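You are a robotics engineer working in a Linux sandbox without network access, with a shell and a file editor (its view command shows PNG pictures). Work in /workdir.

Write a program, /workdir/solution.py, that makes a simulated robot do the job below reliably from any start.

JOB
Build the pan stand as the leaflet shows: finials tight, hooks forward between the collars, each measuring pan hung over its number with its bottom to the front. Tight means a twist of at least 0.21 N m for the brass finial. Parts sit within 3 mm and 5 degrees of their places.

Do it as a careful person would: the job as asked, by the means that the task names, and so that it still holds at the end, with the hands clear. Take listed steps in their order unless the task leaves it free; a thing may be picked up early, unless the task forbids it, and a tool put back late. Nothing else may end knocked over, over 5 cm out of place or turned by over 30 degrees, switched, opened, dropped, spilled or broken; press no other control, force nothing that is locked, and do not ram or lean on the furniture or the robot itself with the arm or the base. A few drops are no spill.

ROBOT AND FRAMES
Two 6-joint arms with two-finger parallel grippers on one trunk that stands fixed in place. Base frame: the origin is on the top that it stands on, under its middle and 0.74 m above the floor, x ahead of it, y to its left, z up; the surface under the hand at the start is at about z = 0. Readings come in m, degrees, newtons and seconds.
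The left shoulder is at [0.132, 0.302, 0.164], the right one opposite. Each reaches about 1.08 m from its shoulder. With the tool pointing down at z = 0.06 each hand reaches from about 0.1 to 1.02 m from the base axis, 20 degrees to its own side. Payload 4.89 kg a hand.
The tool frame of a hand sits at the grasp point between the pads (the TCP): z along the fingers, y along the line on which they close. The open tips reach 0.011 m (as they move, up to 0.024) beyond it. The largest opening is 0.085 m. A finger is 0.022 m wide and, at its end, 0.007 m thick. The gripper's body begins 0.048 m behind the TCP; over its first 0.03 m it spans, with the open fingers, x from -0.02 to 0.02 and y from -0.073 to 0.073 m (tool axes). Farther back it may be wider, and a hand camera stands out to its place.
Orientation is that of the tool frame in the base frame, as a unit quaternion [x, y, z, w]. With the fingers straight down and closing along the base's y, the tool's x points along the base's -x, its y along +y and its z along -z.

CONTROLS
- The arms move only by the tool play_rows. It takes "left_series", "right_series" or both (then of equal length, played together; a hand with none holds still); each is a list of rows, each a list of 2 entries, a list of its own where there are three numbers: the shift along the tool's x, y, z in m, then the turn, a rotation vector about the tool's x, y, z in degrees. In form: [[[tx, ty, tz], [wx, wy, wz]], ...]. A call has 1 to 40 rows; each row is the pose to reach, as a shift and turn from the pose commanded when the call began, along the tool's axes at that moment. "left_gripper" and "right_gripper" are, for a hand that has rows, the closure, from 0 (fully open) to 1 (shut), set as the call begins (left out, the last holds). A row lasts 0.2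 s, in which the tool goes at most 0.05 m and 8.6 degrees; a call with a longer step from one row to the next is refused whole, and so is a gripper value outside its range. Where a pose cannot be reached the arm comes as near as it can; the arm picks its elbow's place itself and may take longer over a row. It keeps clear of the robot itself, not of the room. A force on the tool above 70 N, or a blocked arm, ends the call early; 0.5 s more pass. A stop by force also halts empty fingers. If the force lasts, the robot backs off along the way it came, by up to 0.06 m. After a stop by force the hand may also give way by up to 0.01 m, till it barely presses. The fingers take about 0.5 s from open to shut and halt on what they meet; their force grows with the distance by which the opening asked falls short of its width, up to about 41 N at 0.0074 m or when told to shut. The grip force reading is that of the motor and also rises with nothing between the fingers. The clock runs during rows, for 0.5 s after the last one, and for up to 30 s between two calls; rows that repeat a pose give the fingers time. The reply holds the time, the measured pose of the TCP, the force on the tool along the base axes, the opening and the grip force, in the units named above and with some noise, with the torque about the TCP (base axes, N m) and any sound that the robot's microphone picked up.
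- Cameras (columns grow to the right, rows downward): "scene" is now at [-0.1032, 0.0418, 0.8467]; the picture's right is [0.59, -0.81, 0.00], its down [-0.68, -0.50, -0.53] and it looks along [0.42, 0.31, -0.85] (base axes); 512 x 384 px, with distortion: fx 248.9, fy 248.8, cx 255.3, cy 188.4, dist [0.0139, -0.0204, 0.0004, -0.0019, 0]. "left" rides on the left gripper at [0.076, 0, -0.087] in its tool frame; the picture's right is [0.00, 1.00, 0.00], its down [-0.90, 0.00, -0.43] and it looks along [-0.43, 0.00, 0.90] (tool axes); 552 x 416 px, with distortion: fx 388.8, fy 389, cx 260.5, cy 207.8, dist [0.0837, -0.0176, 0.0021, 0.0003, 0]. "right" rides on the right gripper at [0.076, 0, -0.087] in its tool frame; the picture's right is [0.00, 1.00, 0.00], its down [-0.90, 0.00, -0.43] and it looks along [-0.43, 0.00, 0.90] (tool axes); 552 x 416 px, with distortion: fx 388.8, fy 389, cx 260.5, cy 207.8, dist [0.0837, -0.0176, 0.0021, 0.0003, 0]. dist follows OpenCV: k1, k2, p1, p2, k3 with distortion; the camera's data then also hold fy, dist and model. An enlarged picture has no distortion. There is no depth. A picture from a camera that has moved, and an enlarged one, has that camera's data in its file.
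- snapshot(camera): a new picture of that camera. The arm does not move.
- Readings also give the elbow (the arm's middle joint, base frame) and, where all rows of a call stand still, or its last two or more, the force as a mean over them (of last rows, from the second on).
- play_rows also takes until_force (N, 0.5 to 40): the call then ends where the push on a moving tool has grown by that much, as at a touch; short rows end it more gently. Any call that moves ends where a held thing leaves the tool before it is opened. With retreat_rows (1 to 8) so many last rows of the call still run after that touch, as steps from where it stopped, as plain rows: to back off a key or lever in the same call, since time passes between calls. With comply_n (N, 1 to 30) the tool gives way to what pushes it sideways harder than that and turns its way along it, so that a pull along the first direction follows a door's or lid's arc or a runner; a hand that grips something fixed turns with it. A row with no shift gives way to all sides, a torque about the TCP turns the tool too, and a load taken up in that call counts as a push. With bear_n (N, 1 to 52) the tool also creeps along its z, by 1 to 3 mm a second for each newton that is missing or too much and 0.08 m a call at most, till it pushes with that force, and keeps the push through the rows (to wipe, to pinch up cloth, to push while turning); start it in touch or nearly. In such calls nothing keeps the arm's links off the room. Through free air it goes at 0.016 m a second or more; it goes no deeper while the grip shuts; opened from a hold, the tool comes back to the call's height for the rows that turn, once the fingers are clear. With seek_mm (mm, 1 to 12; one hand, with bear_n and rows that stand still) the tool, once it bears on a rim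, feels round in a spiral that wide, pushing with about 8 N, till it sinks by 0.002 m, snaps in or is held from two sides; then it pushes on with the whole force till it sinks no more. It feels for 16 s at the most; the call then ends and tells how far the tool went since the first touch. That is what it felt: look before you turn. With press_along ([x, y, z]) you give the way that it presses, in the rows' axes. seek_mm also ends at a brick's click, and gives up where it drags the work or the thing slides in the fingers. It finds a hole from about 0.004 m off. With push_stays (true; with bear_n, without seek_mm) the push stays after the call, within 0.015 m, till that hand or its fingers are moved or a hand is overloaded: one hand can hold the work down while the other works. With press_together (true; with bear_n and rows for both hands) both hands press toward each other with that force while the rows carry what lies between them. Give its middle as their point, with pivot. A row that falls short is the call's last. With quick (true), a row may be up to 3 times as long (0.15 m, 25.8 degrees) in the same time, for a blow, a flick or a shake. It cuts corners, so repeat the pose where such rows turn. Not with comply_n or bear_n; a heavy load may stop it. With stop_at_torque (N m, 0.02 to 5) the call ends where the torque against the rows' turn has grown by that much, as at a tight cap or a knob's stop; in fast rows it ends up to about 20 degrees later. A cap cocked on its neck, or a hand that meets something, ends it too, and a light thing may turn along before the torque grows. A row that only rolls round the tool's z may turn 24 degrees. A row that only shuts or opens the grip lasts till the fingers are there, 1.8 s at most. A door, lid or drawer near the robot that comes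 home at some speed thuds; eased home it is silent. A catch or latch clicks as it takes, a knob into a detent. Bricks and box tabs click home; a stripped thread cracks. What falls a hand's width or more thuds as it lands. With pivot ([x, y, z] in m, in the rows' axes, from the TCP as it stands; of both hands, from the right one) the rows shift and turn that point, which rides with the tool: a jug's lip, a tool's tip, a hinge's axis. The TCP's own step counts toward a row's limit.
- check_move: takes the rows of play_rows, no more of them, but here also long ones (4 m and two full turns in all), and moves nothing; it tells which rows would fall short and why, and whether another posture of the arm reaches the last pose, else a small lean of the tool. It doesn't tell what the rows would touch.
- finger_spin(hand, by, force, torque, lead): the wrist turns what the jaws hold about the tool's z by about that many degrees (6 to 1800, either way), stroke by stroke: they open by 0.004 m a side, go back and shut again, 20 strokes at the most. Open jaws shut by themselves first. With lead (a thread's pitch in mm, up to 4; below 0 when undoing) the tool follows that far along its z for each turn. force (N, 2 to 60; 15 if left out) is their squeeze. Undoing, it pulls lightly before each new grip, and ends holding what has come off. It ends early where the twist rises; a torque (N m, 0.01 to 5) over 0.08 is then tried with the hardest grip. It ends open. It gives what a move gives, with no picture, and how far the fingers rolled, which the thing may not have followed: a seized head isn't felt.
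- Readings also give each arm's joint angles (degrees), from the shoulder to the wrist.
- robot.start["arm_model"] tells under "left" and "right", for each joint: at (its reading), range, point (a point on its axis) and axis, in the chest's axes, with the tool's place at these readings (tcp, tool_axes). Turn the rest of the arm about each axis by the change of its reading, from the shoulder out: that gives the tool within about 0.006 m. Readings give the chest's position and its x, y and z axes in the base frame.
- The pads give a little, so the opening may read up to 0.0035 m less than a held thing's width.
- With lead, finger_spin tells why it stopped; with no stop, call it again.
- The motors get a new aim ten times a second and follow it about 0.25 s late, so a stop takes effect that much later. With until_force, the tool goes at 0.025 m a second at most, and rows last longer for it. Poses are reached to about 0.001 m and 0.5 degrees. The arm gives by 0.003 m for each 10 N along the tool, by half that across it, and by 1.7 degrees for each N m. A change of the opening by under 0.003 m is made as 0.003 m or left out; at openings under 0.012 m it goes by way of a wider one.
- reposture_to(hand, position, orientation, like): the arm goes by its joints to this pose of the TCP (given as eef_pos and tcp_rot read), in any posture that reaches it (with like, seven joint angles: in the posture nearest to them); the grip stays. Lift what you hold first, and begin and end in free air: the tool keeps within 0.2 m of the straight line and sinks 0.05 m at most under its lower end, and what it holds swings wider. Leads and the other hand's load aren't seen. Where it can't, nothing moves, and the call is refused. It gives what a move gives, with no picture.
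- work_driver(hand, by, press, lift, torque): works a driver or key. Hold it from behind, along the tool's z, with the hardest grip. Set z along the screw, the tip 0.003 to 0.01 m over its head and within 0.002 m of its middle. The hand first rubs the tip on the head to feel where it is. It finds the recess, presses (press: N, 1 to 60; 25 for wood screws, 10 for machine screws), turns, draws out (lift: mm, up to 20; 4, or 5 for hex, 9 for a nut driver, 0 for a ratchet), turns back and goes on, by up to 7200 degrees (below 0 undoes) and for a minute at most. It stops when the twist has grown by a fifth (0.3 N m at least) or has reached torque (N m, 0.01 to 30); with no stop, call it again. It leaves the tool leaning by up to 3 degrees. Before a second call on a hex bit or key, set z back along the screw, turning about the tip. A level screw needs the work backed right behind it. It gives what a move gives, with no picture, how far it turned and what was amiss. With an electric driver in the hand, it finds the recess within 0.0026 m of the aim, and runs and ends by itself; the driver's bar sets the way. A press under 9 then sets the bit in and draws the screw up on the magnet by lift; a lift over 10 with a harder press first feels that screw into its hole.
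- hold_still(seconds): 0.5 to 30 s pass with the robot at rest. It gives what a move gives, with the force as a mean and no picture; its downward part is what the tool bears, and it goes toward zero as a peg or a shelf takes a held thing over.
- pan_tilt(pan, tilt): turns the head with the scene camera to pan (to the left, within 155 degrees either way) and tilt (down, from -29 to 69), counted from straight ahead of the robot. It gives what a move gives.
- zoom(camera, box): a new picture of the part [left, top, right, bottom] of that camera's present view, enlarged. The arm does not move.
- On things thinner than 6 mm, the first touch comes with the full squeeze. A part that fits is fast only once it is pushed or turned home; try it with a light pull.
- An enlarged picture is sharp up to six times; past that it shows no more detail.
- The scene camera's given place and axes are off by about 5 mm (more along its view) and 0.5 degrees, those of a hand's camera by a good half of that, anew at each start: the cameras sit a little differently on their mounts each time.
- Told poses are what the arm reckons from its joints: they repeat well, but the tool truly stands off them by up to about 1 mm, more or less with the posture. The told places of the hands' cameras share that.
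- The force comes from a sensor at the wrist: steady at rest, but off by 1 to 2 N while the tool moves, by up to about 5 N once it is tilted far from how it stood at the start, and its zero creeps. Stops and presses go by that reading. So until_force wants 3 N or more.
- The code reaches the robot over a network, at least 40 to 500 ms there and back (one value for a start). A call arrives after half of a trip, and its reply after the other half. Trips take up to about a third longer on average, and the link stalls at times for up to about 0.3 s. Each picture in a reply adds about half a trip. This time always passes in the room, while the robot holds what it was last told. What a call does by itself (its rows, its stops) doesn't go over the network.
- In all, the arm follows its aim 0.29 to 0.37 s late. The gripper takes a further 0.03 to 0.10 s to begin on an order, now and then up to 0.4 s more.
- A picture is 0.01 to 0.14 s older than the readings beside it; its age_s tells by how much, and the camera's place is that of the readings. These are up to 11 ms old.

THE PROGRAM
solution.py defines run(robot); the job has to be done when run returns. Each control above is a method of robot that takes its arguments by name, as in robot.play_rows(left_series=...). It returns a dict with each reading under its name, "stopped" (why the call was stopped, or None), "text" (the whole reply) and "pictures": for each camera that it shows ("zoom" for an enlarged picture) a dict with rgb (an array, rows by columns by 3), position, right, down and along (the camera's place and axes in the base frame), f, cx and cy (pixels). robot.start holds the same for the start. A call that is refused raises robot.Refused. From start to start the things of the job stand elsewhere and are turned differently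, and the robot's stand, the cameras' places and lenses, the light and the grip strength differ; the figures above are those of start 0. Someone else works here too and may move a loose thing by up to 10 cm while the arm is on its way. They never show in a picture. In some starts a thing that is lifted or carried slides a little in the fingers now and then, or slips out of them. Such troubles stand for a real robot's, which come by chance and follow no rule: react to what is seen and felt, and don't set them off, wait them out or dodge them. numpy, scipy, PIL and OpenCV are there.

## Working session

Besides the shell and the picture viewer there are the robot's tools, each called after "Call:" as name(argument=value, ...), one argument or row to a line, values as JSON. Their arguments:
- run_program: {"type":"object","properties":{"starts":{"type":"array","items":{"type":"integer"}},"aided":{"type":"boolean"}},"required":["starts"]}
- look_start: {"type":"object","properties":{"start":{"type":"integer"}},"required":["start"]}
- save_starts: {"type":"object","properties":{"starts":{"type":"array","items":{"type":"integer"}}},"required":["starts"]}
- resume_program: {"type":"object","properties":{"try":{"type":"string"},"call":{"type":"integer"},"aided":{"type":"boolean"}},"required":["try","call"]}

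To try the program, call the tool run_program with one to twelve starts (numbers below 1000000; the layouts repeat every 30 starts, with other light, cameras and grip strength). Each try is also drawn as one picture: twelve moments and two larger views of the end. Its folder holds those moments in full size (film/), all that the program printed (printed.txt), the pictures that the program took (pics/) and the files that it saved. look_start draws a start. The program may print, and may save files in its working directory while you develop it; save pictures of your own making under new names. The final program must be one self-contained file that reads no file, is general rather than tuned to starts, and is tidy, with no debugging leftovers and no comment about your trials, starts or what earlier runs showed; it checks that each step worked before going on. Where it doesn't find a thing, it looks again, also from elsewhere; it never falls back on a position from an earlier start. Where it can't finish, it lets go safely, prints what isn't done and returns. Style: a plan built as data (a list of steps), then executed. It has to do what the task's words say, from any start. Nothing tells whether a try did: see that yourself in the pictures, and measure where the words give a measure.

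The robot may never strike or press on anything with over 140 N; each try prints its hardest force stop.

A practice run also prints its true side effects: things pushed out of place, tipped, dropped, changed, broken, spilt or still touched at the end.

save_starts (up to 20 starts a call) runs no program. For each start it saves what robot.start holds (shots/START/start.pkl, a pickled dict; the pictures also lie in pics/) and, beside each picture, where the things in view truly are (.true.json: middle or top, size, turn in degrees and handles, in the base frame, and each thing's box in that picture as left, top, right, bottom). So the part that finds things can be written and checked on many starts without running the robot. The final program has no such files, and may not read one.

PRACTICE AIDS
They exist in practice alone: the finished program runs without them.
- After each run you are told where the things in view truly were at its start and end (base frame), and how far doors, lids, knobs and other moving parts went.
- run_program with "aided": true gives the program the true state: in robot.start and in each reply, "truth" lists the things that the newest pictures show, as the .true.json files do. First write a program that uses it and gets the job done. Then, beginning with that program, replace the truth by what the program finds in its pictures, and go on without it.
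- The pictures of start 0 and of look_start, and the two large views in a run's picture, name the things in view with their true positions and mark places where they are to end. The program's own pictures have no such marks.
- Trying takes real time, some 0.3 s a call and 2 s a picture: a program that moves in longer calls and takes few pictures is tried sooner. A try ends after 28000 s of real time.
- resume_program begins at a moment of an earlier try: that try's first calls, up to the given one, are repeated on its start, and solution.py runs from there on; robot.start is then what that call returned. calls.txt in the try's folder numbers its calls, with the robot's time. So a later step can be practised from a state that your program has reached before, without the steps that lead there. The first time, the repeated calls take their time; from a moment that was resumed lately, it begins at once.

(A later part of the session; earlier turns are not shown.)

```bash
cd /workdir; cat src/70_handling.py
```

```text
# ---------------------------------------------------------------- taking and carrying

HOVER = 0.06
FORK = 0.008


def backed(tool, by):
    return tool @ Pose(-by * Z)


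def leaning(part, place, grip, most):
    """A part's pose at a place, leant by up to some degrees so that the tool that holds it stands more upright."""
    z = (place @ grip.inv()).R[:, 2]
    pose = place.turned(unit(np.cross(z, -Z) + 1e-9), min(most, angle(z, -Z)), place @ part.middle)
    return pose.shifted(((place @ part.skin)[:, 2].min() - (pose @ part.skin)[:, 2].min()) * Z)


class Handler(Finder):
    """Takes parts up, carries them and lets them go."""

    def choose(self, part, grips, goals=(), but=(), pose=None):
        """Of some grips (the tool's pose in a part's frame, the opening), the first with ample room
        to take the part where it is (or at a pose) and to bring it to its goals."""
        rooms, pose = [], pose or part.pose
        for grip, opening in grips:
            tool = pose @ grip
            room = min(self.room(tool, opening, [part]), self.room(backed(tool, HOVER), opening), 0.016)
            if room > 0:
                room = min([room] + [self.room(goal @ grip, opening, [part, *but]) for goal in goals])
            if room == 0.016 and self.hand.route(backed(tool, HOVER), opening):
                return grip, opening
            rooms.append(room * (room < 0.016))
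        for k in np.argsort(-np.array(rooms), kind='stable')[:6]:
            grip, opening = grips[k]
            if rooms[k] > 0.008 and self.hand.route(backed(pose @ grip, HOVER), opening):
                return grip, opening
        return None

    def close_in(self, tool, near=0.0012):
        """Moves the open fingers the last stretch to a pose. If they meet something, no pose near it is tried again."""
        hand = self.hand
        hand.line(backed(tool, 0.025), 0.05, until_force=8)
        hand.line(tool, 0.03, until_force=6)
        if hand.pose.gap(tool)[0] < 0.003:
            return True
        self.blocked.append((tool, near))
        hand.line(backed(tool, HOVER))
        return False

    def reach(self, part, grips, goals=(), but=(), slack=None):
        """Brings the open fingers round a part, looking on the way whether it is still there."""
        hand = self.hand
        for _ in range(7):
            if part.pose is None:
                self.locate(part)
            choice = self.choose(part, grips(), goals, but)
            if choice is None:
                self.rearrange(part, lambda pose: self.choose(part, grips(), goals, but, pose))
                continue
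            grip, opening = choice
            hand.go(backed(part.pose @ grip, HOVER), opening=opening)
            part.origin, part.likely, views = part.pose, [part.pose, *goals[:1]], [self.look()]
            if not self.refit(part, views, slack):
                if part.lies:
                    part.lose()
                    raise Trouble('the %s is not where it was' % part.name)
                self.search(part)
            elif part.pose.gap(part.origin)[0] < 0.008:
                hand.line(backed(part.pose @ grip, 0.03))
                views.append(self.look())
                if not (self.refit(part, views[1:], slack) and self.refit(part, views, slack)):
                    hand.line(backed(hand.aim, HOVER))
                elif self.close_in(part.pose @ grip):
                    return choice
        raise Trouble('the fingers did not get round the %s' % part.name)

    def take(self, part, grips, width, goals=(), but=(), lift=0.05, slack=None):
        """Takes a part and lifts it; afterwards self.grip is its pose in the hand."""
        hand = self.hand
        if self.held is part:
            return
        for _ in range(3):
            grip, opening = self.reach(part, grips, goals, but, slack)
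            if -0.0035 < hand.grip(0) - width < 0.002:
                self.hold(part, grip.inv())
                part.origin = part.pose
                hand.line(hand.aim.shifted(lift * Z), 0.04)
                return
            hand.grip(opening)
            hand.line(backed(hand.aim, HOVER))
        raise Trouble('the %s would not be gripped' % part.name)

    def pinches(self, part):
        """Ways to pinch a part as it lies. Each has a cost, the pose of the finger tips, that pose once the pads
        have turned the part square to them, and the width."""
        skews = [turn(axis, degrees) for axis, degrees in ((X, 0), (Z, 24), (Z, -24), (X, 22), (X, -22))]
        for skew, (rank, ends), side, tilt in itertools.product(skews, enumerate(part.pinches), (1, -1), range(-55, 67, 11)):
            a, b = part.pose @ ends
            y, width = side * unit(b - a), np.linalg.norm(b - a)
            z = unit(y * y[2] - Z + 1e-9)
            square = Pose((a + b) / 2, np.array([np.cross(y, z), y, z]).T @ turn(Y, tilt))
            approach = square @ Pose(R=skew)
            if abs(approach.R[2, 1]) < 0.62 and self.room(backed(approach, 0.05), width + 0.012, [part]) > 0.008:
                yield 25 * (skew is not skews[0]) + 1.2 * rank + 0.3 * abs(tilt) + 30 * abs(y[2]), approach, square, width

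    def clear_opening(self, part, tool, width, shift, margin):
        """An opening with which the fingers, shifted along their closing line, get round a part with a margin; or None."""
        def gap(opening, tool):
            bulk = np.vstack([finger_balls(opening), self.hand.kin.palm])
            return leeway(part.solids(), tool @ bulk[:, :3], bulk[:, 3])

        shifted = tool @ Pose(shift * Y)
        if gap(width, tool) < -0.003 or self.room(shifted, width, [part]) < 0.008:
            return None
        for opening in (min(width + more, FULL_OPENING) for more in (0.016, 0.01, 0.006)):
            if gap(opening, shifted) > 0.0008 + margin / 3 \
                    and all(self.room(backed(shifted, by), opening, [part]) > 0.008 + 2.5 * margin for by in (0, 0.015, HOVER)):
                return opening
        return None

    def places(self, part):
        """Where a part may be set down: for each way to lie, the most useful first, some poses and the lean it allows."""
        board, obstacles = self.parts['hook board'].pose, self.obstacles([part])
        points = [board @ [0.09, y, 0] for y in (-0.04, 0.03)]
        points += [[self.wall + x, board.p[1] - y, 0] for y in (0.19, 0.24) for x in (0.69, 0.62)]
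        if part.rivals:
            points = [self.parts['pan board'].pose @ [x, y, 0] for x in (0.06, 0) for y in (0, -0.05, 0.05)] + points

        def spread(R):
            for yaw, point in itertools.product((0, -30, 30, -60, 60, -90, 90, 180), points):
                pose = flat(point, yaw) @ Pose(R=R) @ Pose(-part.middle)
                skin = pose @ part.skin
                floor = self.floor(np.vstack([skin + 0.012 * way for way in (X, -X, Y, -Y)]))
                pose = pose.shifted((floor.max() - skin[:, 2].min()) * Z)
                gap = leeway(obstacles, skin * [1, 1, 0] + 0.03 * Z)
                far, degrees = pose.gap(part.pose)
                if np.ptp(floor) == 0 and skin[:, 0].max() < self.wall + 0.79 and gap > 0.015 and (far > 0.02 or degrees > 40):
                    yield pose

        if part is self.rail:
            roll = Pose(R=turn(Y, -90 * (part.pose.R[2, 0] > 0.7)))
            yield [self.parts['rail board'].pose @ flat([0, 0, 0.025], yaw) @ roll for yaw in (0, 180)], 0
            return
        if part.shape is HOOK:
            bar = [board @ flat([0, y, 0.075], yaw) for yaw in (0, 180) for y in (-0.024, -0.072, 0.024, 0.072)]
            yield [pose for pose in bar if all(other.pose.gap(pose)[0] > 0.022 for other in self.loose(part))], 0
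        for R, lean in part.lies + [(part.pose.R, 25)]:
            yield list(spread(R)), lean

    def plan_move(self, part, ready):
        """A pinch, its opening, the way up, the pose to let go at and, if the part is then ready, its pose then."""
        hand, pinches, ready = self.hand, list(self.pinches(part)), functools.lru_cache(None)(ready)
        offsets = [(0, 0), (0.003, 0), (-0.003, 0), (0, 0.003), (0, -0.003)]

        @functools.lru_cache(None)
        def opening_at(approach, width, aside, shift, depth, margin):
            return self.clear_opening(part, approach @ Pose([aside, 0, depth - finger_tip(width)]), width, shift, margin)

        def holds(place, lean, margin):
            """The pinches with room to take the part and, as far as the floor goes, to set it down."""
            def strain(pinch):
                tilt = angle(place.R @ part.pose.R.T @ pinch[2].R[:, 2], -Z) - lean
                return pinch[0] + 0.3 * max(tilt, 0) + max(tilt - 50, 0)

            for _, approach, square, width in sorted(pinches, key=strain):
                if any(approach.gap(tool)[1] < 18 for tool in trapped):
                    continue
                bulk = np.vstack([finger_balls(width), hand.kin.palm + [0, 0, 0, 0.01]])
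                for depth, (aside, shift) in itertools.product((0.008, 0.005, 0.0025, 0), offsets):
                    tip = Pose([aside, 0, depth - finger_tip(width)])
                    grip = (square @ tip).inv() @ part.pose
                    there = leaning(part, place, grip, lean) @ grip.inv()
                    if ((there @ bulk[:, :3])[:, 2] - bulk[:, 3]).min() > self.floor(place.p) - 0.002 \
                            and opening_at(approach, width, aside, shift, depth, margin):
                        yield approach @ tip.shifted(shift * Y), grip, width, opening_at(approach, width, aside, shift, depth, margin)
                        break

        def carries(tool, grip, width, opening, pose):
            """The pose to lift the part to, if there is a way to the pinch and from it to a pose."""
            load = np.vstack([solid.bulk() for solid in part.solids(grip)])
            if not hand.route(backed(tool, HOVER), opening):
                return None
            self.held = part
            lifts = (tool.shifted(0.035 * Z), backed(tool, 0.04).shifted(0.012 * Z), tool.shifted([0.04, 0, 0.012]))
            lift = next((lift for lift in lifts if self.room(lift, width) > 0.009
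                         and hand.route(pose.shifted(0.035 * Z) @ grip.inv(), width, lift, load)), None)
            self.held = None
            return lift

        for rank, (places, most) in enumerate(self.places(part)):
            trapped = []
            for margin, lean in itertools.product((0.002, 0.0004), sorted({0, most / 2, most})) if places else ():
                for tool, grip, width, opening in itertools.islice(holds(places[0], lean, margin), 8):
                    for place in places:
                        pose = leaning(part, place, grip, lean)
                        goal = pose.shifted(0.003 * Z) @ grip.inv()
                        if all(self.room(over, opening, [part]) > 0.01 for over in (goal, goal.shifted(0.035 * Z), backed(goal, 0.04))) \
                                and (rank or ready(place)):
                            lift = carries(tool, grip, width, opening, pose)
                            if lift:
                                return tool, grip, width, opening, lift, pose, None if rank else place
                            trapped.append(tool)
                            break
        return None

    def openness(self, part, pose):
        """A figure for how easily a part could be taken at a pose: the gap round it, and the ways to it that have room."""
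        centre = pose @ part.pinches[0].mean(0)
        floor, leans = self.floor(centre), [np.eye(3)] + [turn(turn(Z, side) @ Y, 33) for side in range(0, 360, 45)]
        tools = [backed(Pose([*centre[:2], floor + 0.025], lean @ down(yaw)), 0.022) for lean in leans for yaw in range(0, 360, 90)]
        gap = leeway(self.obstacles([part]), pose @ part.skin * [1, 1, 0] + (floor + 0.011) * Z)
        return 300 * max(gap, 0) + 2 * np.sqrt(sum(self.room(tool, 0.04, [part]) > 0.01 for tool in tools))

    def strokes(self, part, heading, far):
        """Strokes with the finger tips that slide a part toward a heading as far as there is room, or as is asked."""
        centre, way, fingers = part.pose @ part.pinches[0].mean(0), turn(Z, heading) @ X, finger_balls(FORK)
        leans = [np.eye(3)] + [turn(turn(Z, side) @ Y, lean) for lean in (20, 35, 50, 62) for side in range(0, 360, 30)]
        beside = [solid for solid in self.obstacles([part]) if solid.pose.p[2] + solid.half[2] > self.floor(centre) + 0.003]
        centre = max((centre + by * np.cross(Z, way) for by in (0, 0.007, -0.007)), key=lambda p: min(leeway(beside, p[None]), 0.018))

        def roomy(tool):
            return self.room(tool, FORK, [part]) > 0.011

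        for yaw, lean in itertools.product((0, 180, 90, -90), leans):
            tool = Pose(R=lean @ down(heading + yaw))
            tips = np.array(sorted(tool @ fingers[:, :3], key=lambda tip: tip[2])[:6])
            tool = tool.shifted([*(centre - tips.mean(0))[:2], self.floor(centre) + 0.0065 - tips[0, 2]])
            for back in np.arange(0.008, 0.06, 0.003):
                descent = [backed(tool.shifted(-back * way), by) for by in (0, 0.015, 0.03, HOVER)]
                if leeway(part.solids(), [pose @ fingers[:, :3] for pose in descent], fingers[:, 3]) > 0.002:
                    stops = (descent[0].shifted(gone * way) for gone in np.arange(0.013, far + 0.004, 0.01))
                    stops = list(itertools.takewhile(roomy, stops))[1:] if all(map(roomy, descent)) else []
                    yield from [(descent[0], stop) for stop in stops[-3:] if roomy(backed(stop, HOVER))][-1:]
                    break

    def plan_sweep(self, part):
        """The two ends of a stroke that brings a part to, or at least toward, a place with more room; or None."""
        centre, obstacles, skin = part.pose @ part.pinches[0].mean(0), self.obstacles([part]), part.pose @ part.skin
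        floor, goals = self.floor(centre), []
        skin[:, 2] = np.maximum(skin[:, 2], floor + 0.005)
        tight = min(leeway(obstacles, skin), 0) - 0.002

        def passable(shift):
            return self.floor(centre + shift) == floor and 0.1 < (centre + shift)[0] < self.wall + 0.75 \
                and leeway(obstacles, skin + shift) > tight

        for heading in range(0, 360, 15):
            shifts = list(itertools.takewhile(passable, np.outer(np.arange(1, 21) / 100, turn(Z, heading) @ X)))[1::2]
            ends = [(self.openness(part, part.pose.shifted(shift)), np.linalg.norm(shift)) for shift in shifts]
            goals += sorted((merit - 12 * far, heading, far) for merit, far in ends)[-1:]
        best, plan = self.openness(part, part.pose) + 0.3, None
        for merit, heading, far in sorted(goals, reverse=True):
            for start, end in self.strokes(part, heading, far) if merit > best else ():
                worth = merit - 25 * (far + 0.003 - start.gap(end)[0])
                if worth > best + 0.01 and self.hand.route(backed(start, HOVER), FORK):
                    best, plan = worth, (start, end)
        return plan

    def gone(self, part):
        """Whether a part that ought to be in plain view is not there."""
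        view = self.look()
        view.screens += self.obstacles([part])
        pose = fit([view], part.shape, part.pose, (1.5, 1.5, 1, 2, 2, 2), frame=Pose(part.pose @ part.middle))
        return len(agreement(view, part.shape, pose)) > 40 and support([view], part.shape, pose) < 0.2

    def approach(self, part, tool, opening):
        """Brings the fingers to a pose by a part that lies anyhow, and tells whether that worked."""
        hand = self.hand
        hand.go(backed(tool, HOVER), opening=opening, within=0.03)
        if hand.pose.gap(backed(tool, HOVER))[0] > 0.002:
            self.blocked.append((tool, 0.012))
        elif hand.name == 'left' and self.gone(part):
            self.blocked.append((tool, 0.0012))
        else:
            return self.close_in(tool, 0.006)
        return False

    def move(self, part, tool, grip, width, opening, lift, pose, place):
        """Carries out a planned move, and returns the pose to look for the part at unless it is known."""
        hand = self.hand
        print('   move', hand.name, part.name, part.pose, 'tool', tool, 'to', pose, 'tool', pose @ grip.inv(), width, place)
        part.origin, part.likely = part.pose, [part.pose, pose]
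        if not self.approach(part, tool, opening):
            return part.pose
        if hand.grip(0) < 0.5 * width:
            self.blocked.append((tool, 0.006))
            self.let_go(opening)
            return part.pose
        self.hold(part, grip)
        hand.line(tool.shifted(0.008 * Z), 0.04)
        hand.line(lift, 0.04)
        hand.go(pose.shifted(0.035 * Z) @ grip.inv(), 0.12)
        self.set_down(pose)
        self.let_go(opening)
        part.pose = place or pose
        return None if place else pose

    def sweep(self, part, start, end):
        """Carries out a planned stroke, and returns the pose to look for the part at."""
        hand = self.hand
        print('   sweep', hand.name, part.name, part.pose, 'tool', start, 'by', end.p - start.p)
        part.origin, part.likely = part.pose, [part.pose]
        if self.approach(part, start, FORK):
            hand.line(end, 0.025, until_force=10)
            print('   swept', hand.pose.p - start.p, hand.force, hand.torque)
            part.pose = part.pose.shifted(hand.pose.p - start.p)
            hand.line(hand.aim.shifted(0.003 * unit(start.p - end.p)))
            self.let_go(FORK)
            self.blocked.append((start, 0.006))
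        return part.pose

    def plan_rescue(self, part, ready):
        """What the hand at work can do to get a part out of where it lies: a move, else a stroke, else None."""
        for planner, action in ((lambda: self.plan_move(part, ready), self.move), (lambda: self.plan_sweep(part), self.sweep)):
            plan = planner()
            if plan:
                return lambda: action(part, *plan)
        return None

    def fetch(self, part):
        """Lets the other hand bring a part into the open."""
        self.change_hands()
        try:
            rescue = self.plan_rescue(part, lambda pose: False)
            if rescue is None:
                part.origin, part.likely = part.pose, [part.pose]
                part.lose()
                raise Trouble('there is no room to take the %s' % part.name)
            return rescue()
        finally:
            if self.hand.load is not None:
                self.put_back()
            self.change_hands()

    def rearrange(self, part, ready):
        """Picks a part up any way and sets it down in the open, turned as far as one move can toward how it is needed."""
        rescue = self.plan_rescue(part, ready)
        hint = rescue() if rescue else self.fetch(part)
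        if hint is not None:
            self.locate(part, hint)

    def drag(self, part, grips, width, goal):
        """Slides a part over the table toward a pose and looks where it has got to."""
        hand = self.hand
        _, opening = self.reach(part, lambda: grips)
        if abs(hand.grip(0) - width) < 0.004:
            self.held, self.grip = part, hand.aim.inv() @ part.pose
            self.put(goal(), 0.04)
        self.let_go(opening)
        part.pose = part.pose.levelled()
        view = self.look_at(part.pose.p, 0.38)
        if not (view and self.refit(part, [view])):
            self.search(part)

    def hold(self, part, grip):
        self.held, self.grip, self.blocked = part, grip, []
        part.rest(None, part.pose)
        self.hand.load = np.vstack([solid.bulk() for solid in part.solids(grip)])

    def forget(self):
        """Notes that the held part has fallen."""
        self.held.lose()
        self.held = self.grip = self.hand.load = None
        self.hand.grip(FULL_OPENING)

    def bring(self, pose):
        """Carries the held part to a pose over the stand, staying low over the table for as long as it can.
        A hook, which topples backward if it falls, is kept well in front."""
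        hand, tool = self.hand, pose @ self.grip.inv()
        fronts = sorted((0.1, 0.115, 0.13, 0.148), reverse=self.held.shape is HOOK)
        if tool.gap(hand.aim)[0] < 0.12 or self.held.shape is POST:
            fronts = []
        for x, y, R in itertools.product(fronts, (0, 0.06 * np.sign(hand.aim.p[1] - tool.p[1])), (hand.aim.R, tool.R)):
            low = Pose([self.foot.pose.p[0] + x, tool.p[1] + y, hand.aim.p[2]], R)
            legs = self.room(low, hand.opening) > ROOM and hand.route(low)
            if legs and max(stop.p[2] for stop in hand.kin.poses([leg[1] for leg in legs])) < low.p[2] + 0.07 \
                    and hand.route(tool, start=low):
                hand.go(low, 0.12)
                break
        hand.go(tool, 0.12)

    def put(self, pose, speed=0.03, **options):
        """Moves the held part straight to a pose."""
        return self.hand.line(pose @ self.grip.inv(), speed, **options)

    def lower(self, pose, force=8):
        """Lowers the held part till it bears on something, and returns how far above a pose that is."""
        self.put(pose.shifted(-(0.003 + 0.0003 * force) * Z), 0.02, until_force=force)
        return (self.hand.pose @ self.grip).p[2] - pose.p[2]

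    def set_down(self, pose):
        """Lowers the held part to a pose, by a way on which the long leg of a hook finds the front of a bar."""
        forward = turn(Z, pose.yaw) @ X
        for aside in (0, 0.0015, -0.0015, 0.003, -0.003):
            for x, z in ((0.0015, 0.03), (0.0015, 0.0185), (0, 0.0175)):
                self.put(pose.shifted((aside + x) * forward + z * Z), 0.02, until_force=6)
            short = self.lower(pose.shifted(aside * forward), 8)
            print('   short', short, self.hand.force)
            if short < 0.008 or self.held.shape is not HOOK or pose.p[2] < 0.07:
                return
            self.hand.line(self.hand.aim.shifted((0.03 - short) * Z), 0.03)
        raise Trouble('the %s does not go over the bar' % self.held.name)

    def put_back(self):
        """Sets the held part down where it was taken from or, with no way there, right under the hand."""
        hand, part = self.hand, self.held
        over = part.origin.shifted(0.04 * Z) @ self.grip.inv()
        if hand.route(over):
            hand.go(over, 0.12)
        here = hand.pose @ self.grip
        self.lower(here.shifted((part.origin.p[2] - here.p[2]) * Z), 5)
        self.let_go(min(hand.opening + 0.014, FULL_OPENING))
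        if part.pose.gap(part.origin)[0] > 0.005:
            part.lose()

    def let_go(self, opening, back=HOVER):
        hand = self.hand
        if self.held:
            self.held.pose = hand.pose @ self.grip
        self.held = self.grip = hand.load = None
        hand.grip(opening)
        ways = [backed(hand.aim, share * back) for share in (1, 0.85, 0.7, 0.55)]
        hand.line(next((way for way in ways if self.room(way, opening) > ROOM), ways[-1]), 0.06)

    def inspect(self, stops, slack=None, detail=None, sags=(0.004, 0.009)):
        """Carries the held part to two poses and returns pictures of what lies beyond it.

        With slack (as for fit, with z along the line of sight and y along the closing line) it also measures how
        the part sits between the pads; its edges are those that stay put from one pose to the other."""
        hand, part, seen = self.hand, self.held, []
        for move, stop in zip((self.bring, self.put), stops):
            move(stop)
            seen.append([self.look()] + ([] if detail is None else [self.look(hand.pose @ self.grip @ detail)]))
        if slack:
            views, held = seen[1], hand.pose @ self.grip
            for view, twin in zip(views, seen[0]):
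                view.twin = twin
            starts = [held.shifted(-sag * Z) for sag in (0, *sags)]
            if part.shape is POST and hand.opening < 0.012:
                # It has slid down and dangles by its stud, which the pads' corners pinch from behind: it cannot swing forward.
                turns, studs = itertools.product((0, -6, 6), (0, 8), (0, -20, 20)), hand.pose @ [[-0.007, 0, 0.014], [-0.012, 0, 0.027]]
                starts = [Pose(stud, held.R @ turn(by, 1)) @ Pose(-0.215 * Z) for by in turns for stud in studs]
                slack = (3, 1, 4, 2, 4, 3)
            poses = [fit(views, part.shape, start, slack, frame=hand.pose @ Pose(0.018 * Z, turn(Y, -36))) for start in starts]
            pose = max(poses, key=lambda pose: part.score(views, pose) + 0.06 * (pose is poses[0]) - (pose.p[0] > held.p[0] + 0.015))
            if part.score(views, pose) < 0.36:
                raise Trouble('the %s is not in the fingers as it should be' % part.name)
            self.hold(part, hand.pose.inv() @ pose)
        views = seen[0] + seen[1]
        for view in views:
            view.twin, view.screens = None, view.screens + part.solids(view.tool @ self.grip)
        return views
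```

```bash
cd /workdir; cat src/50_parts.py; sed -n 1,170p src/30_motion.py
```

```text
# ---------------------------------------------------------------- the parts (shapes in mm, places in m)

def square(x, y, half, low, high):
    return block([x - half, y - half, low], [x + half, y + half, high])


def circle(centre, radius, axis=Z):
    return rod(centre, centre, radius, axis)


def mat(a, b):
    return [block([-a, -b, 12], [a, b, 12]), block([-a - 3, -b - 3, 0], [a + 3, b + 3, 11.9], drawn=False)]


def pan(radius, depth):
    """Origin in the middle of the bottom's outside, z out of it, x along the handle."""
    ring, face = radius + HANDLE, 3 - depth
    return [circle([0, 0, 0], radius - 0.7), rod([0, 0, -depth], [0, 0, -0.8], radius),
            block([radius - 1, -5.5, -depth + 0.1], [ring - 8, 5.5, face - 0.1]),
            rod([ring, 0, -depth], [ring, 0, face], 10.7), circle([ring, 0, face], 6.7), circle([ring, 0, -depth], 6.7)]


HANDLE = 51.9
SOCKETS = (-160, 160)
FLOOR = 0.0213
SEATS = (-108, -36, 36, 108)
WIRE = np.array([[10.5, 0, -14.7], [10.5, 0, -41.7], [21, 0, -49.6], [36.1, 0, -37.6]])
PANS = {'25 ml pan': (19.5, 24.1), '40 ml pan': (22.4, 28.7), '60 ml pan': (25.4, 32.8), '80 ml pan': (28.6, 34.5)}

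FOOT_MARKS = [block([34, -145, 22.2], [54.2, 145, 22.2])] + \
             [s for y in SOCKETS for s in (square(0, y, 14.1, 22, 47), square(0, y, 9.6, 47, 47))]
FOOT = [block([-59.7, -184.5, 0], [59.7, 184.5, 21.5])] + FOOT_MARKS
POST = [square(0, 0, 8, 0, 200), rod([0, 0, 199], [0, 0, 220.4], 3.95), circle([0, 0, 222], 3)]
BAR = [block([-6.85, -171.8, -6.85], [6.85, 171.8, 6.85])] + \
      [block([-8.75, y + d - 1.7, -8.75], [8.75, y + d + 1.7, 8.75]) for y in SEATS for d in (-10.5, 10.5)]
HOLES = [circle([0, y, z], 4.9) for y in SOCKETS for z in (-7, 7)] + [block([-7, -172, -7], [7, 172, 7], drawn=False)]
FINIAL = [rod([0, 0, 4.3], [0, 0, 14.6], 13.1), ball([0, 0, 23.7], 7.7), rod([0, 0, 0], [0, 0, 4.5], 7.5), circle([0, 0, 0], 4),
          rod([0, 0, 14], [0, 0, 19], 5, drawn=False)]
HOOK = [block([-9.4, -6.85, -2], [9.4, 6.85, 0]), block([7.4, -6.8, -22.3], [10, 6.8, -0.5]),
        block([-10, -6.8, -14.4], [-7.4, 6.8, -0.5])] + [rod(a, b, 1.1) for a, b in zip(WIRE, WIRE[1:])]
HOOK_BOARD = mat(135, 115) + [block([-7, -100, 59], [7, 100, 72.8])] + \
             [solid for s in (-1, 1) for solid in (block([-10, s * 100, 12], [10, s * 107.6, 73]), square(-100, s * 50, 14, 12, 36))]
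PAN_BOARD = mat(165, 110)
RAIL_BOARD = mat(30, 185) + [block([-25, y - 5, 12], [25, y + 5, 18]) for y in (-72, 72)]


class Part:
    """A thing on the table: its shape, how it is told from others, how it can lie, and where it is.

    levels, yaws and cell set the grid on which it is sought as it lies at first, slack how far a fit may move it.
    likes are the turns that leave it as it is. pinches are pairs of points (mm) for the pads, the best first.
    lies are the ways to set it down, the most useful first, each with the lean from which it settles into it."""

    def __init__(self, name, shape, telling=None, enough=0.4, levels=(0,), yaws=range(-40, 41, 2), cell=0.004,
                 slack=(8, 8, 1, 0.3, 0.3, 3), likes=(np.eye(3),), pinches=(), lies=()):
        self.name, self.shape, self.telling, self.enough = name, shape, telling, enough
        self.levels, self.yaws, self.cell, self.slack = levels, list(yaws), cell, slack
        self.likes, self.pinches, self.lies = np.array(likes), np.array(pinches) / 1000, list(lies)
        self.skin = np.vstack([solid.edges(np.array([50, 0.3, 0]), 0.004) for solid in shape])[:, :3]
        self.top, self.middle = self.skin[:, 2].max(), (self.skin.min(0) + self.skin.max(0)) / 2
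        self.size = np.linalg.norm(self.skin - self.middle, axis=1).max()
        self.base = self.local = self.origin = None
        self.rivals, self.likely, self.tries = [], [], 0

    @property
    def pose(self):
        return self.base.pose @ self.local if self.base else self.local

    @pose.setter
    def pose(self, pose):
        self.local = self.base.pose.inv() @ pose if self.base else pose

    def rest(self, base, local):
        """Lets the part ride on another one (or on none) at a pose in that one's frame."""
        self.base, self.local = base, local

    def lose(self):
        self.rest(None, None)

    def solids(self, pose=None):
        return [solid.placed(pose or self.pose) for solid in self.shape if solid.half.min() > 0]

    def score(self, views, pose):
        whole = support(views, self.shape, pose)
        return whole if self.telling is None else min(whole, support(views, self.telling, pose))

    def unshifted(self, views, pose):
        """The best of a pose and, for the rail, those at which its collars are mistaken for one another."""
        if self.shape is not BAR:
            return pose
        return max((pose @ Pose(y / 1000 * Y) for y in (0, 21, -21, 51, -51, 72, -72, 93, -93)), key=lambda pose: self.score(views, pose))

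    def sights(self):
        """Directions from which the part looks different, some 14 degrees apart."""
        z, a = np.linspace(1, -1, 1500), 2.4 * np.arange(1500)
        kept = np.zeros((0, 3))
        for way in np.c_[np.sqrt(1 - z * z) * np.cos(a), np.sqrt(1 - z * z) * np.sin(a), z]:
            if not np.any(self.likes @ way @ kept.T > 0.97):
                kept = np.vstack([kept, way])
        return kept


def across(middle, way, width):
    return [np.add(middle, side * width / 2 * np.asarray(way)) for side in (-1, 1)]


def kit():
    """All the things of the job, by name."""
    quarters, outward = range(0, 360, 90), turn(Y, 90)
    parts = [Part('foot', FOOT, slack=(8, 8, 0, 0, 0, 3)), Part('hook board', HOOK_BOARD, enough=0.35),
             Part('pan board', PAN_BOARD, enough=0.6), Part('rail board', RAIL_BOARD)]
    parts += [Part('rail', BAR, enough=0.3, levels=(0.009, 0.027), yaws=np.arange(-90, 90, 1.5), cell=0.002,
                   slack=(8, 8, 8, 3, 3, 3), likes=[turn(Y, a) @ turn(X, b) for a in quarters for b in (0, 180)],
                   pinches=[across([0, y, 0], way, 14) for y in (0, -65, 65) for way in (X, Z)], lies=[(np.eye(3), 10)])]
    parts += [Part('post %d' % k, POST, enough=0.35, levels=(0.012,), yaws=range(-45, 45, 6), cell=0.001,
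                   slack=(2, 2, 0, 1.5, 1.5, 3), likes=[turn(Z, a) for a in quarters],
                   pinches=[across([0, 0, z], way, 16) for z in (104, 135, 75) for way in (Y, X)],
                   lies=[(outward.T, 10)]) for k in (1, 2)]
    parts += [Part('finial %d' % k, FINIAL, enough=0.42, levels=(0.012, 0), yaws=[0], cell=0.002,
                   slack=(5, 5, 0, 0, 0, 0), likes=[turn(Z, a) for a in range(0, 360, 3)],
                   pinches=[across([0, 0, 11], turn(Z, a) @ Y, 27.5) for a in (0, 30, -30, 60, -60, 90)]
                   + [across([0, 0, 15.7], Z, 31.4), across([0, 0, 24], Y, 15.4)],
                   lies=[(np.eye(3), 14), (turn(Y, 120) @ turn(Z, 180), 30)]) for k in (1, 2)]
    parts += [Part('hook %d' % k, HOOK, enough=0.25, levels=(0.075,), yaws=range(-20, 21, 4), cell=0.001,
                   slack=(2, 4, 0, 0.3, 1, 2),
                   pinches=[across([0, 0, -6], X, 20), across([0, 0, -7], Y, 14), [[-10, 0, -14.4], [10, 0, 0]]]
                   + [[[x, 0, 0], [22, 0, -51]] for x in (-10, 10)],
                   lies=[(outward @ turn(Z, a), 55) for a in (90, -90)]) for k in (1, 2, 3, 4)]
    pans = [Part(name, pan(radius, depth), pan(radius, depth)[:2], 0.38, (depth / 1000 + 0.012, depth / 1000),
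                 range(0, 360, 4), 0.002, (5, 5, 0, 0, 0, 4),
                 pinches=[across([0, 0, -0.4 * depth], turn(Z, a) @ Y, 2 * radius) for a in range(0, 180, 20)]
                 + [across([0, 0, -depth / 2], Z, depth), across([radius + 20, 0, 1.5 - depth], Y, 11)],
                 lies=[(turn(Z, 180), 40)] + [(outward @ turn(Z, a), 15) for a in (80, -80, 115, -115)] + [(turn(Z, 90) @ turn(X, 180), 30)])
            for name, (radius, depth) in PANS.items()]
    for part in pans:
        part.rivals = [other for other in pans if other is not part]
    return {part.name: part for part in parts + pans}

# ---------------------------------------------------------------- moving an arm

FULL_OPENING = 0.0853
ROOM = 0.012
GIVE = np.array([0.00015, 0.00015, 0.0003])


def finger_tip(opening):
    """How far the finger tips reach beyond the TCP at an opening."""
    return float(np.interp(opening, [0, 0.02, 0.04, 0.06, 0.075, FULL_OPENING],
                           [0.024, 0.0237, 0.022, 0.0186, 0.0147, 0.011]))


@functools.lru_cache(256)
def finger_balls(opening):
    y, tip, rods = opening / 2, finger_tip(opening), []
    for s in (-1, 1):
        rods += [balls([x, s * (y + 0.0036), tip - 0.004], [x, s * (y + 0.0036), tip - 0.024], 0.004) for x in (-0.0075, 0, 0.0075)]
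        rods += [balls([x, s * (y + 0.007), tip - 0.028], [x, s * (y + 0.007), tip - 0.038], 0.007) for x in (-0.005, 0.005)]
        for x in (-0.006, 0.006):
            joint = [x, s * (y + 0.0246), tip - 0.051]
            rods += [balls([x, s * (y + 0.009), tip - 0.04], joint, 0.008), balls(joint, [x, s * 0.058, -0.068], 0.008),
                     balls([2 * x, s * (y + 0.0066), tip - 0.0455], [2 * x, s * (y / 2 + 0.01), -0.055], 0.008)]
    return np.vstack(rods)


def eased(count):
    """Shares of a way, slow at both ends."""
    return (1 - np.cos(np.pi * np.arange(1, count + 1) / count)) / 2


def along(leg, shares):
    """Joint angles at shares of a leg, which is given by its two ends and its bow."""
    a, b, bow = leg
    return a + np.outer(shares, b - a) + np.outer(4 * shares * (1 - shares), bow)


class Hand:
    """One hand: readings, straight moves, and planned moves that keep off the obstacles."""

    def __init__(self, robot, name, home, obstacles):
        self.robot, self.name, self.home, self.obstacles = robot, name, home, obstacles
        self.kin = Kinematics(robot.start, name)
        self.load = None
        self.read(robot.start)
        self.aim = self.pose

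    def read(self, reply):
        own = {key.split('_', 1)[1]: np.array(value) for key, value in reply.items() if key.startswith(self.name + '_')}
        self.pose = Pose(own['eef_pos'], Rotation.from_quat(own['tcp_rot']).as_matrix())
        self.q, self.opening = own['joint angles'][JOINTS], float(own['opening'])
        self.force, self.torque = own['wrist_force'], own['torque']
        return reply

    def solids(self):
        """Some balls round the arm as it stands."""
        at, radius, _ = self.kin.bulk(self.q, [0, 0, -0.02, 0.07])
        return [ball(1000 * centre, 1000 * size + 4) for centre, size in zip(at[0], radius) if size > 0.025]

    def play(self, poses, opening=None, **options):
        """Plays poses as rows. Returns why it stopped early, or None."""
        if opening is not None:
            options[self.name + '_gripper'] = float(np.clip(1 - opening / FULL_OPENING, 0, 1))
        for k in range(0, len(poses), 40):
            way = [self.aim] + poses[k:k + 40]
            steps = [self.aim.inv() @ pose for pose in way[1:]]
            rows = [[s.p.tolist(), Rotation.from_matrix(s.R).as_rotvec(degrees=True).tolist()] for s in steps]
            reply = self.read(self.robot.play_rows(**{self.name + '_series': rows}, **options))
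            self.aim = way[-1]
            if 'bear_n' in options:
                self.aim = self.pose @ Pose(-GIVE * (self.force @ self.pose.R))
            elif 'out of reach' in reply['text']:
                self.aim = self.pose
            elif reply['stopped']:
                passed = [a.toward(b, s) for a, b in zip(way, way[1:]) for s in np.linspace(0, 1, 9)]
                self.aim = min(passed, key=lambda pose: np.dot(pose.gap(self.pose), [1, 0.001]))
                if self.aim.gap(self.pose)[0] > 0.003:
                    self.aim = self.pose
            if self.load is not None and (self.opening < 0.002 or 'left the tool' in reply['text']):
                self.load = None
                raise Slipped('what was held has slipped out of the fingers')
            if reply['stopped']:
                return reply['stopped']
        return None

    def line(self, goal, speed=0.1, **options):
        """Moves straight to a pose."""
        far, degrees = self.aim.gap(goal)
        count = int(np.ceil(np.pi / 2 * max(far / (0.2 * speed), degrees / 7, 0.6)))
        return self.play([self.aim.toward(goal, s) for s in eased(count)] + [goal], **options)

    def grip(self, opening):
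        """Drives the fingers toward an opening and returns the opening that they reach."""
        self.play([self.aim] * 3, opening=opening)
        return self.opening

    def route(self, goal, opening=None, start=None, load=None):
        """The legs of a way to a pose (from here or a start), or None if no way with room is found.
        A load is kept low and away from the table's edge, on straight legs if that can be done."""
        begin, end = self.q if start is None else self.kin.solve(start), self.kin.solve(goal)
        if begin is None or end is None:
            return None
        bulk = [rows for rows in (finger_balls(self.opening if opening is None else opening), self.load, load) if rows is not None]
        start, obstacles, laden, bulk = start or self.pose, self.obstacles(), len(bulk) > 1, np.vstack(bulk)
        # Swinging inward, the shoulder may pass closer than swinging out, so that it cannot get shut in.
        grace = 0.004 * (end[0] > begin[0])
        first, last = self.kin.clearance([begin, end], obstacles, bulk, grace)
        if last < 0.002:
            return None

        places, front = {}, max(start.p[0], goal.p[0])
        fronts = (0, front, front + 0.025, front + 0.06, 0.55) if laden else (0, 0.42, 0.48, 0.55)

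        def variants(pose, q):
            out = {tuple(q): pose.p}
            for z, x in itertools.product((pose.p[2], pose.p[2] + 0.025 * laden, pose.p[2] + 0.06, 0.22, 0.3, 0.34), fronts):
                place = np.array([max(x, pose.p[0]), pose.p[1], z])
                if pose.p[2] <= z <= 0.34 and all(np.abs(place - other).max() > 0.01 for other in out.values()):
                    other = self.kin.solve(Pose(place, pose.R))
                    if other is not None:
                        out[tuple(other)] = place
            places.update(out)
            return out

        def cost(way):
            if not laden:
                return np.linalg.norm(np.diff(way, axis=0)[:, :5], axis=1).sum()
            stops = np.array([places[q] for q in way])
            return np.linalg.norm(np.diff(stops, axis=0), axis=1) @ (1 + 5 * (stops[1:, 2] + stops[:-1, 2])) + 5 * stops[:, 0].max()

        @functools.lru_cache(None)
        def leg(a, b, straight):
            a, b = np.array(a), np.array(b)
            bow = self.kin.bow(a, b) * straight
            count = int(((np.abs(b - a) + 3 * np.abs(bow)) * [1, 1, 1, 0.6, 0.6, 0.5]).max() / 1.5) + 2
            q, need = along((a, b, bow), np.linspace(0, 1, count)), np.full(count, ROOM)
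            for edge, room in ((begin, first), (end, last)):
                need = np.minimum(need, room - 0.001 + 0.0006 * np.abs(q - edge).max(1))
            samples = (slice(count // 8, None, count // 4 + 1), slice(None))
            return all(np.all(self.kin.clearance(q[some], obstacles, bulk, grace) >= need[some]) for some in samples) and (a, b, bow)

        ways = [(tuple(begin), a, b, tuple(end)) for a, b in itertools.product(variants(start, begin), variants(goal, end))]
        for straight, way in itertools.product((True, False) if laden else [False], sorted(ways, key=cost)):
            if all(leg(way[k], way[k + 1], straight) for k in (0, 2, 1)):
                return [leg(a, b, straight) for a, b in zip(way, way[1:]) if a != b] or [leg(way[0], way[3], False)]
        return None

    def go(self, goal, speed=0.2, opening=None, within=0.004):
        """Moves to a pose by a way that keeps off all that is known."""
        legs = self.route(goal, opening)
        if legs is None:
            raise Trouble('no free way to %s' % goal.p.round(3))
        poses = []
        for leg in legs:
            stops = self.kin.poses(along(leg, np.linspace(0, 1, 13)))
            far, degrees = 12 * np.max([u.gap(v) for u, v in zip(stops, stops[1:])], axis=0)
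            poses += self.kin.poses(along(leg, eased(int(np.ceil(np.pi / 2 * max(far / (0.2 * speed), degrees / 7.5, 1))))))
        stopped = self.play(poses[:-1] + [goal, goal], opening)
        if stopped:
            raise Trouble(stopped)
        for _ in range(3):
            far, degrees = self.pose.gap(goal)
            if far < 0.0012 and degrees < 0.55:
                return
            self.aim = self.pose
            self.line(goal, 0.05)
        if self.pose.gap(goal)[0] > within:
            raise Trouble('the arm fell short of %s' % goal.p.round(3))
```

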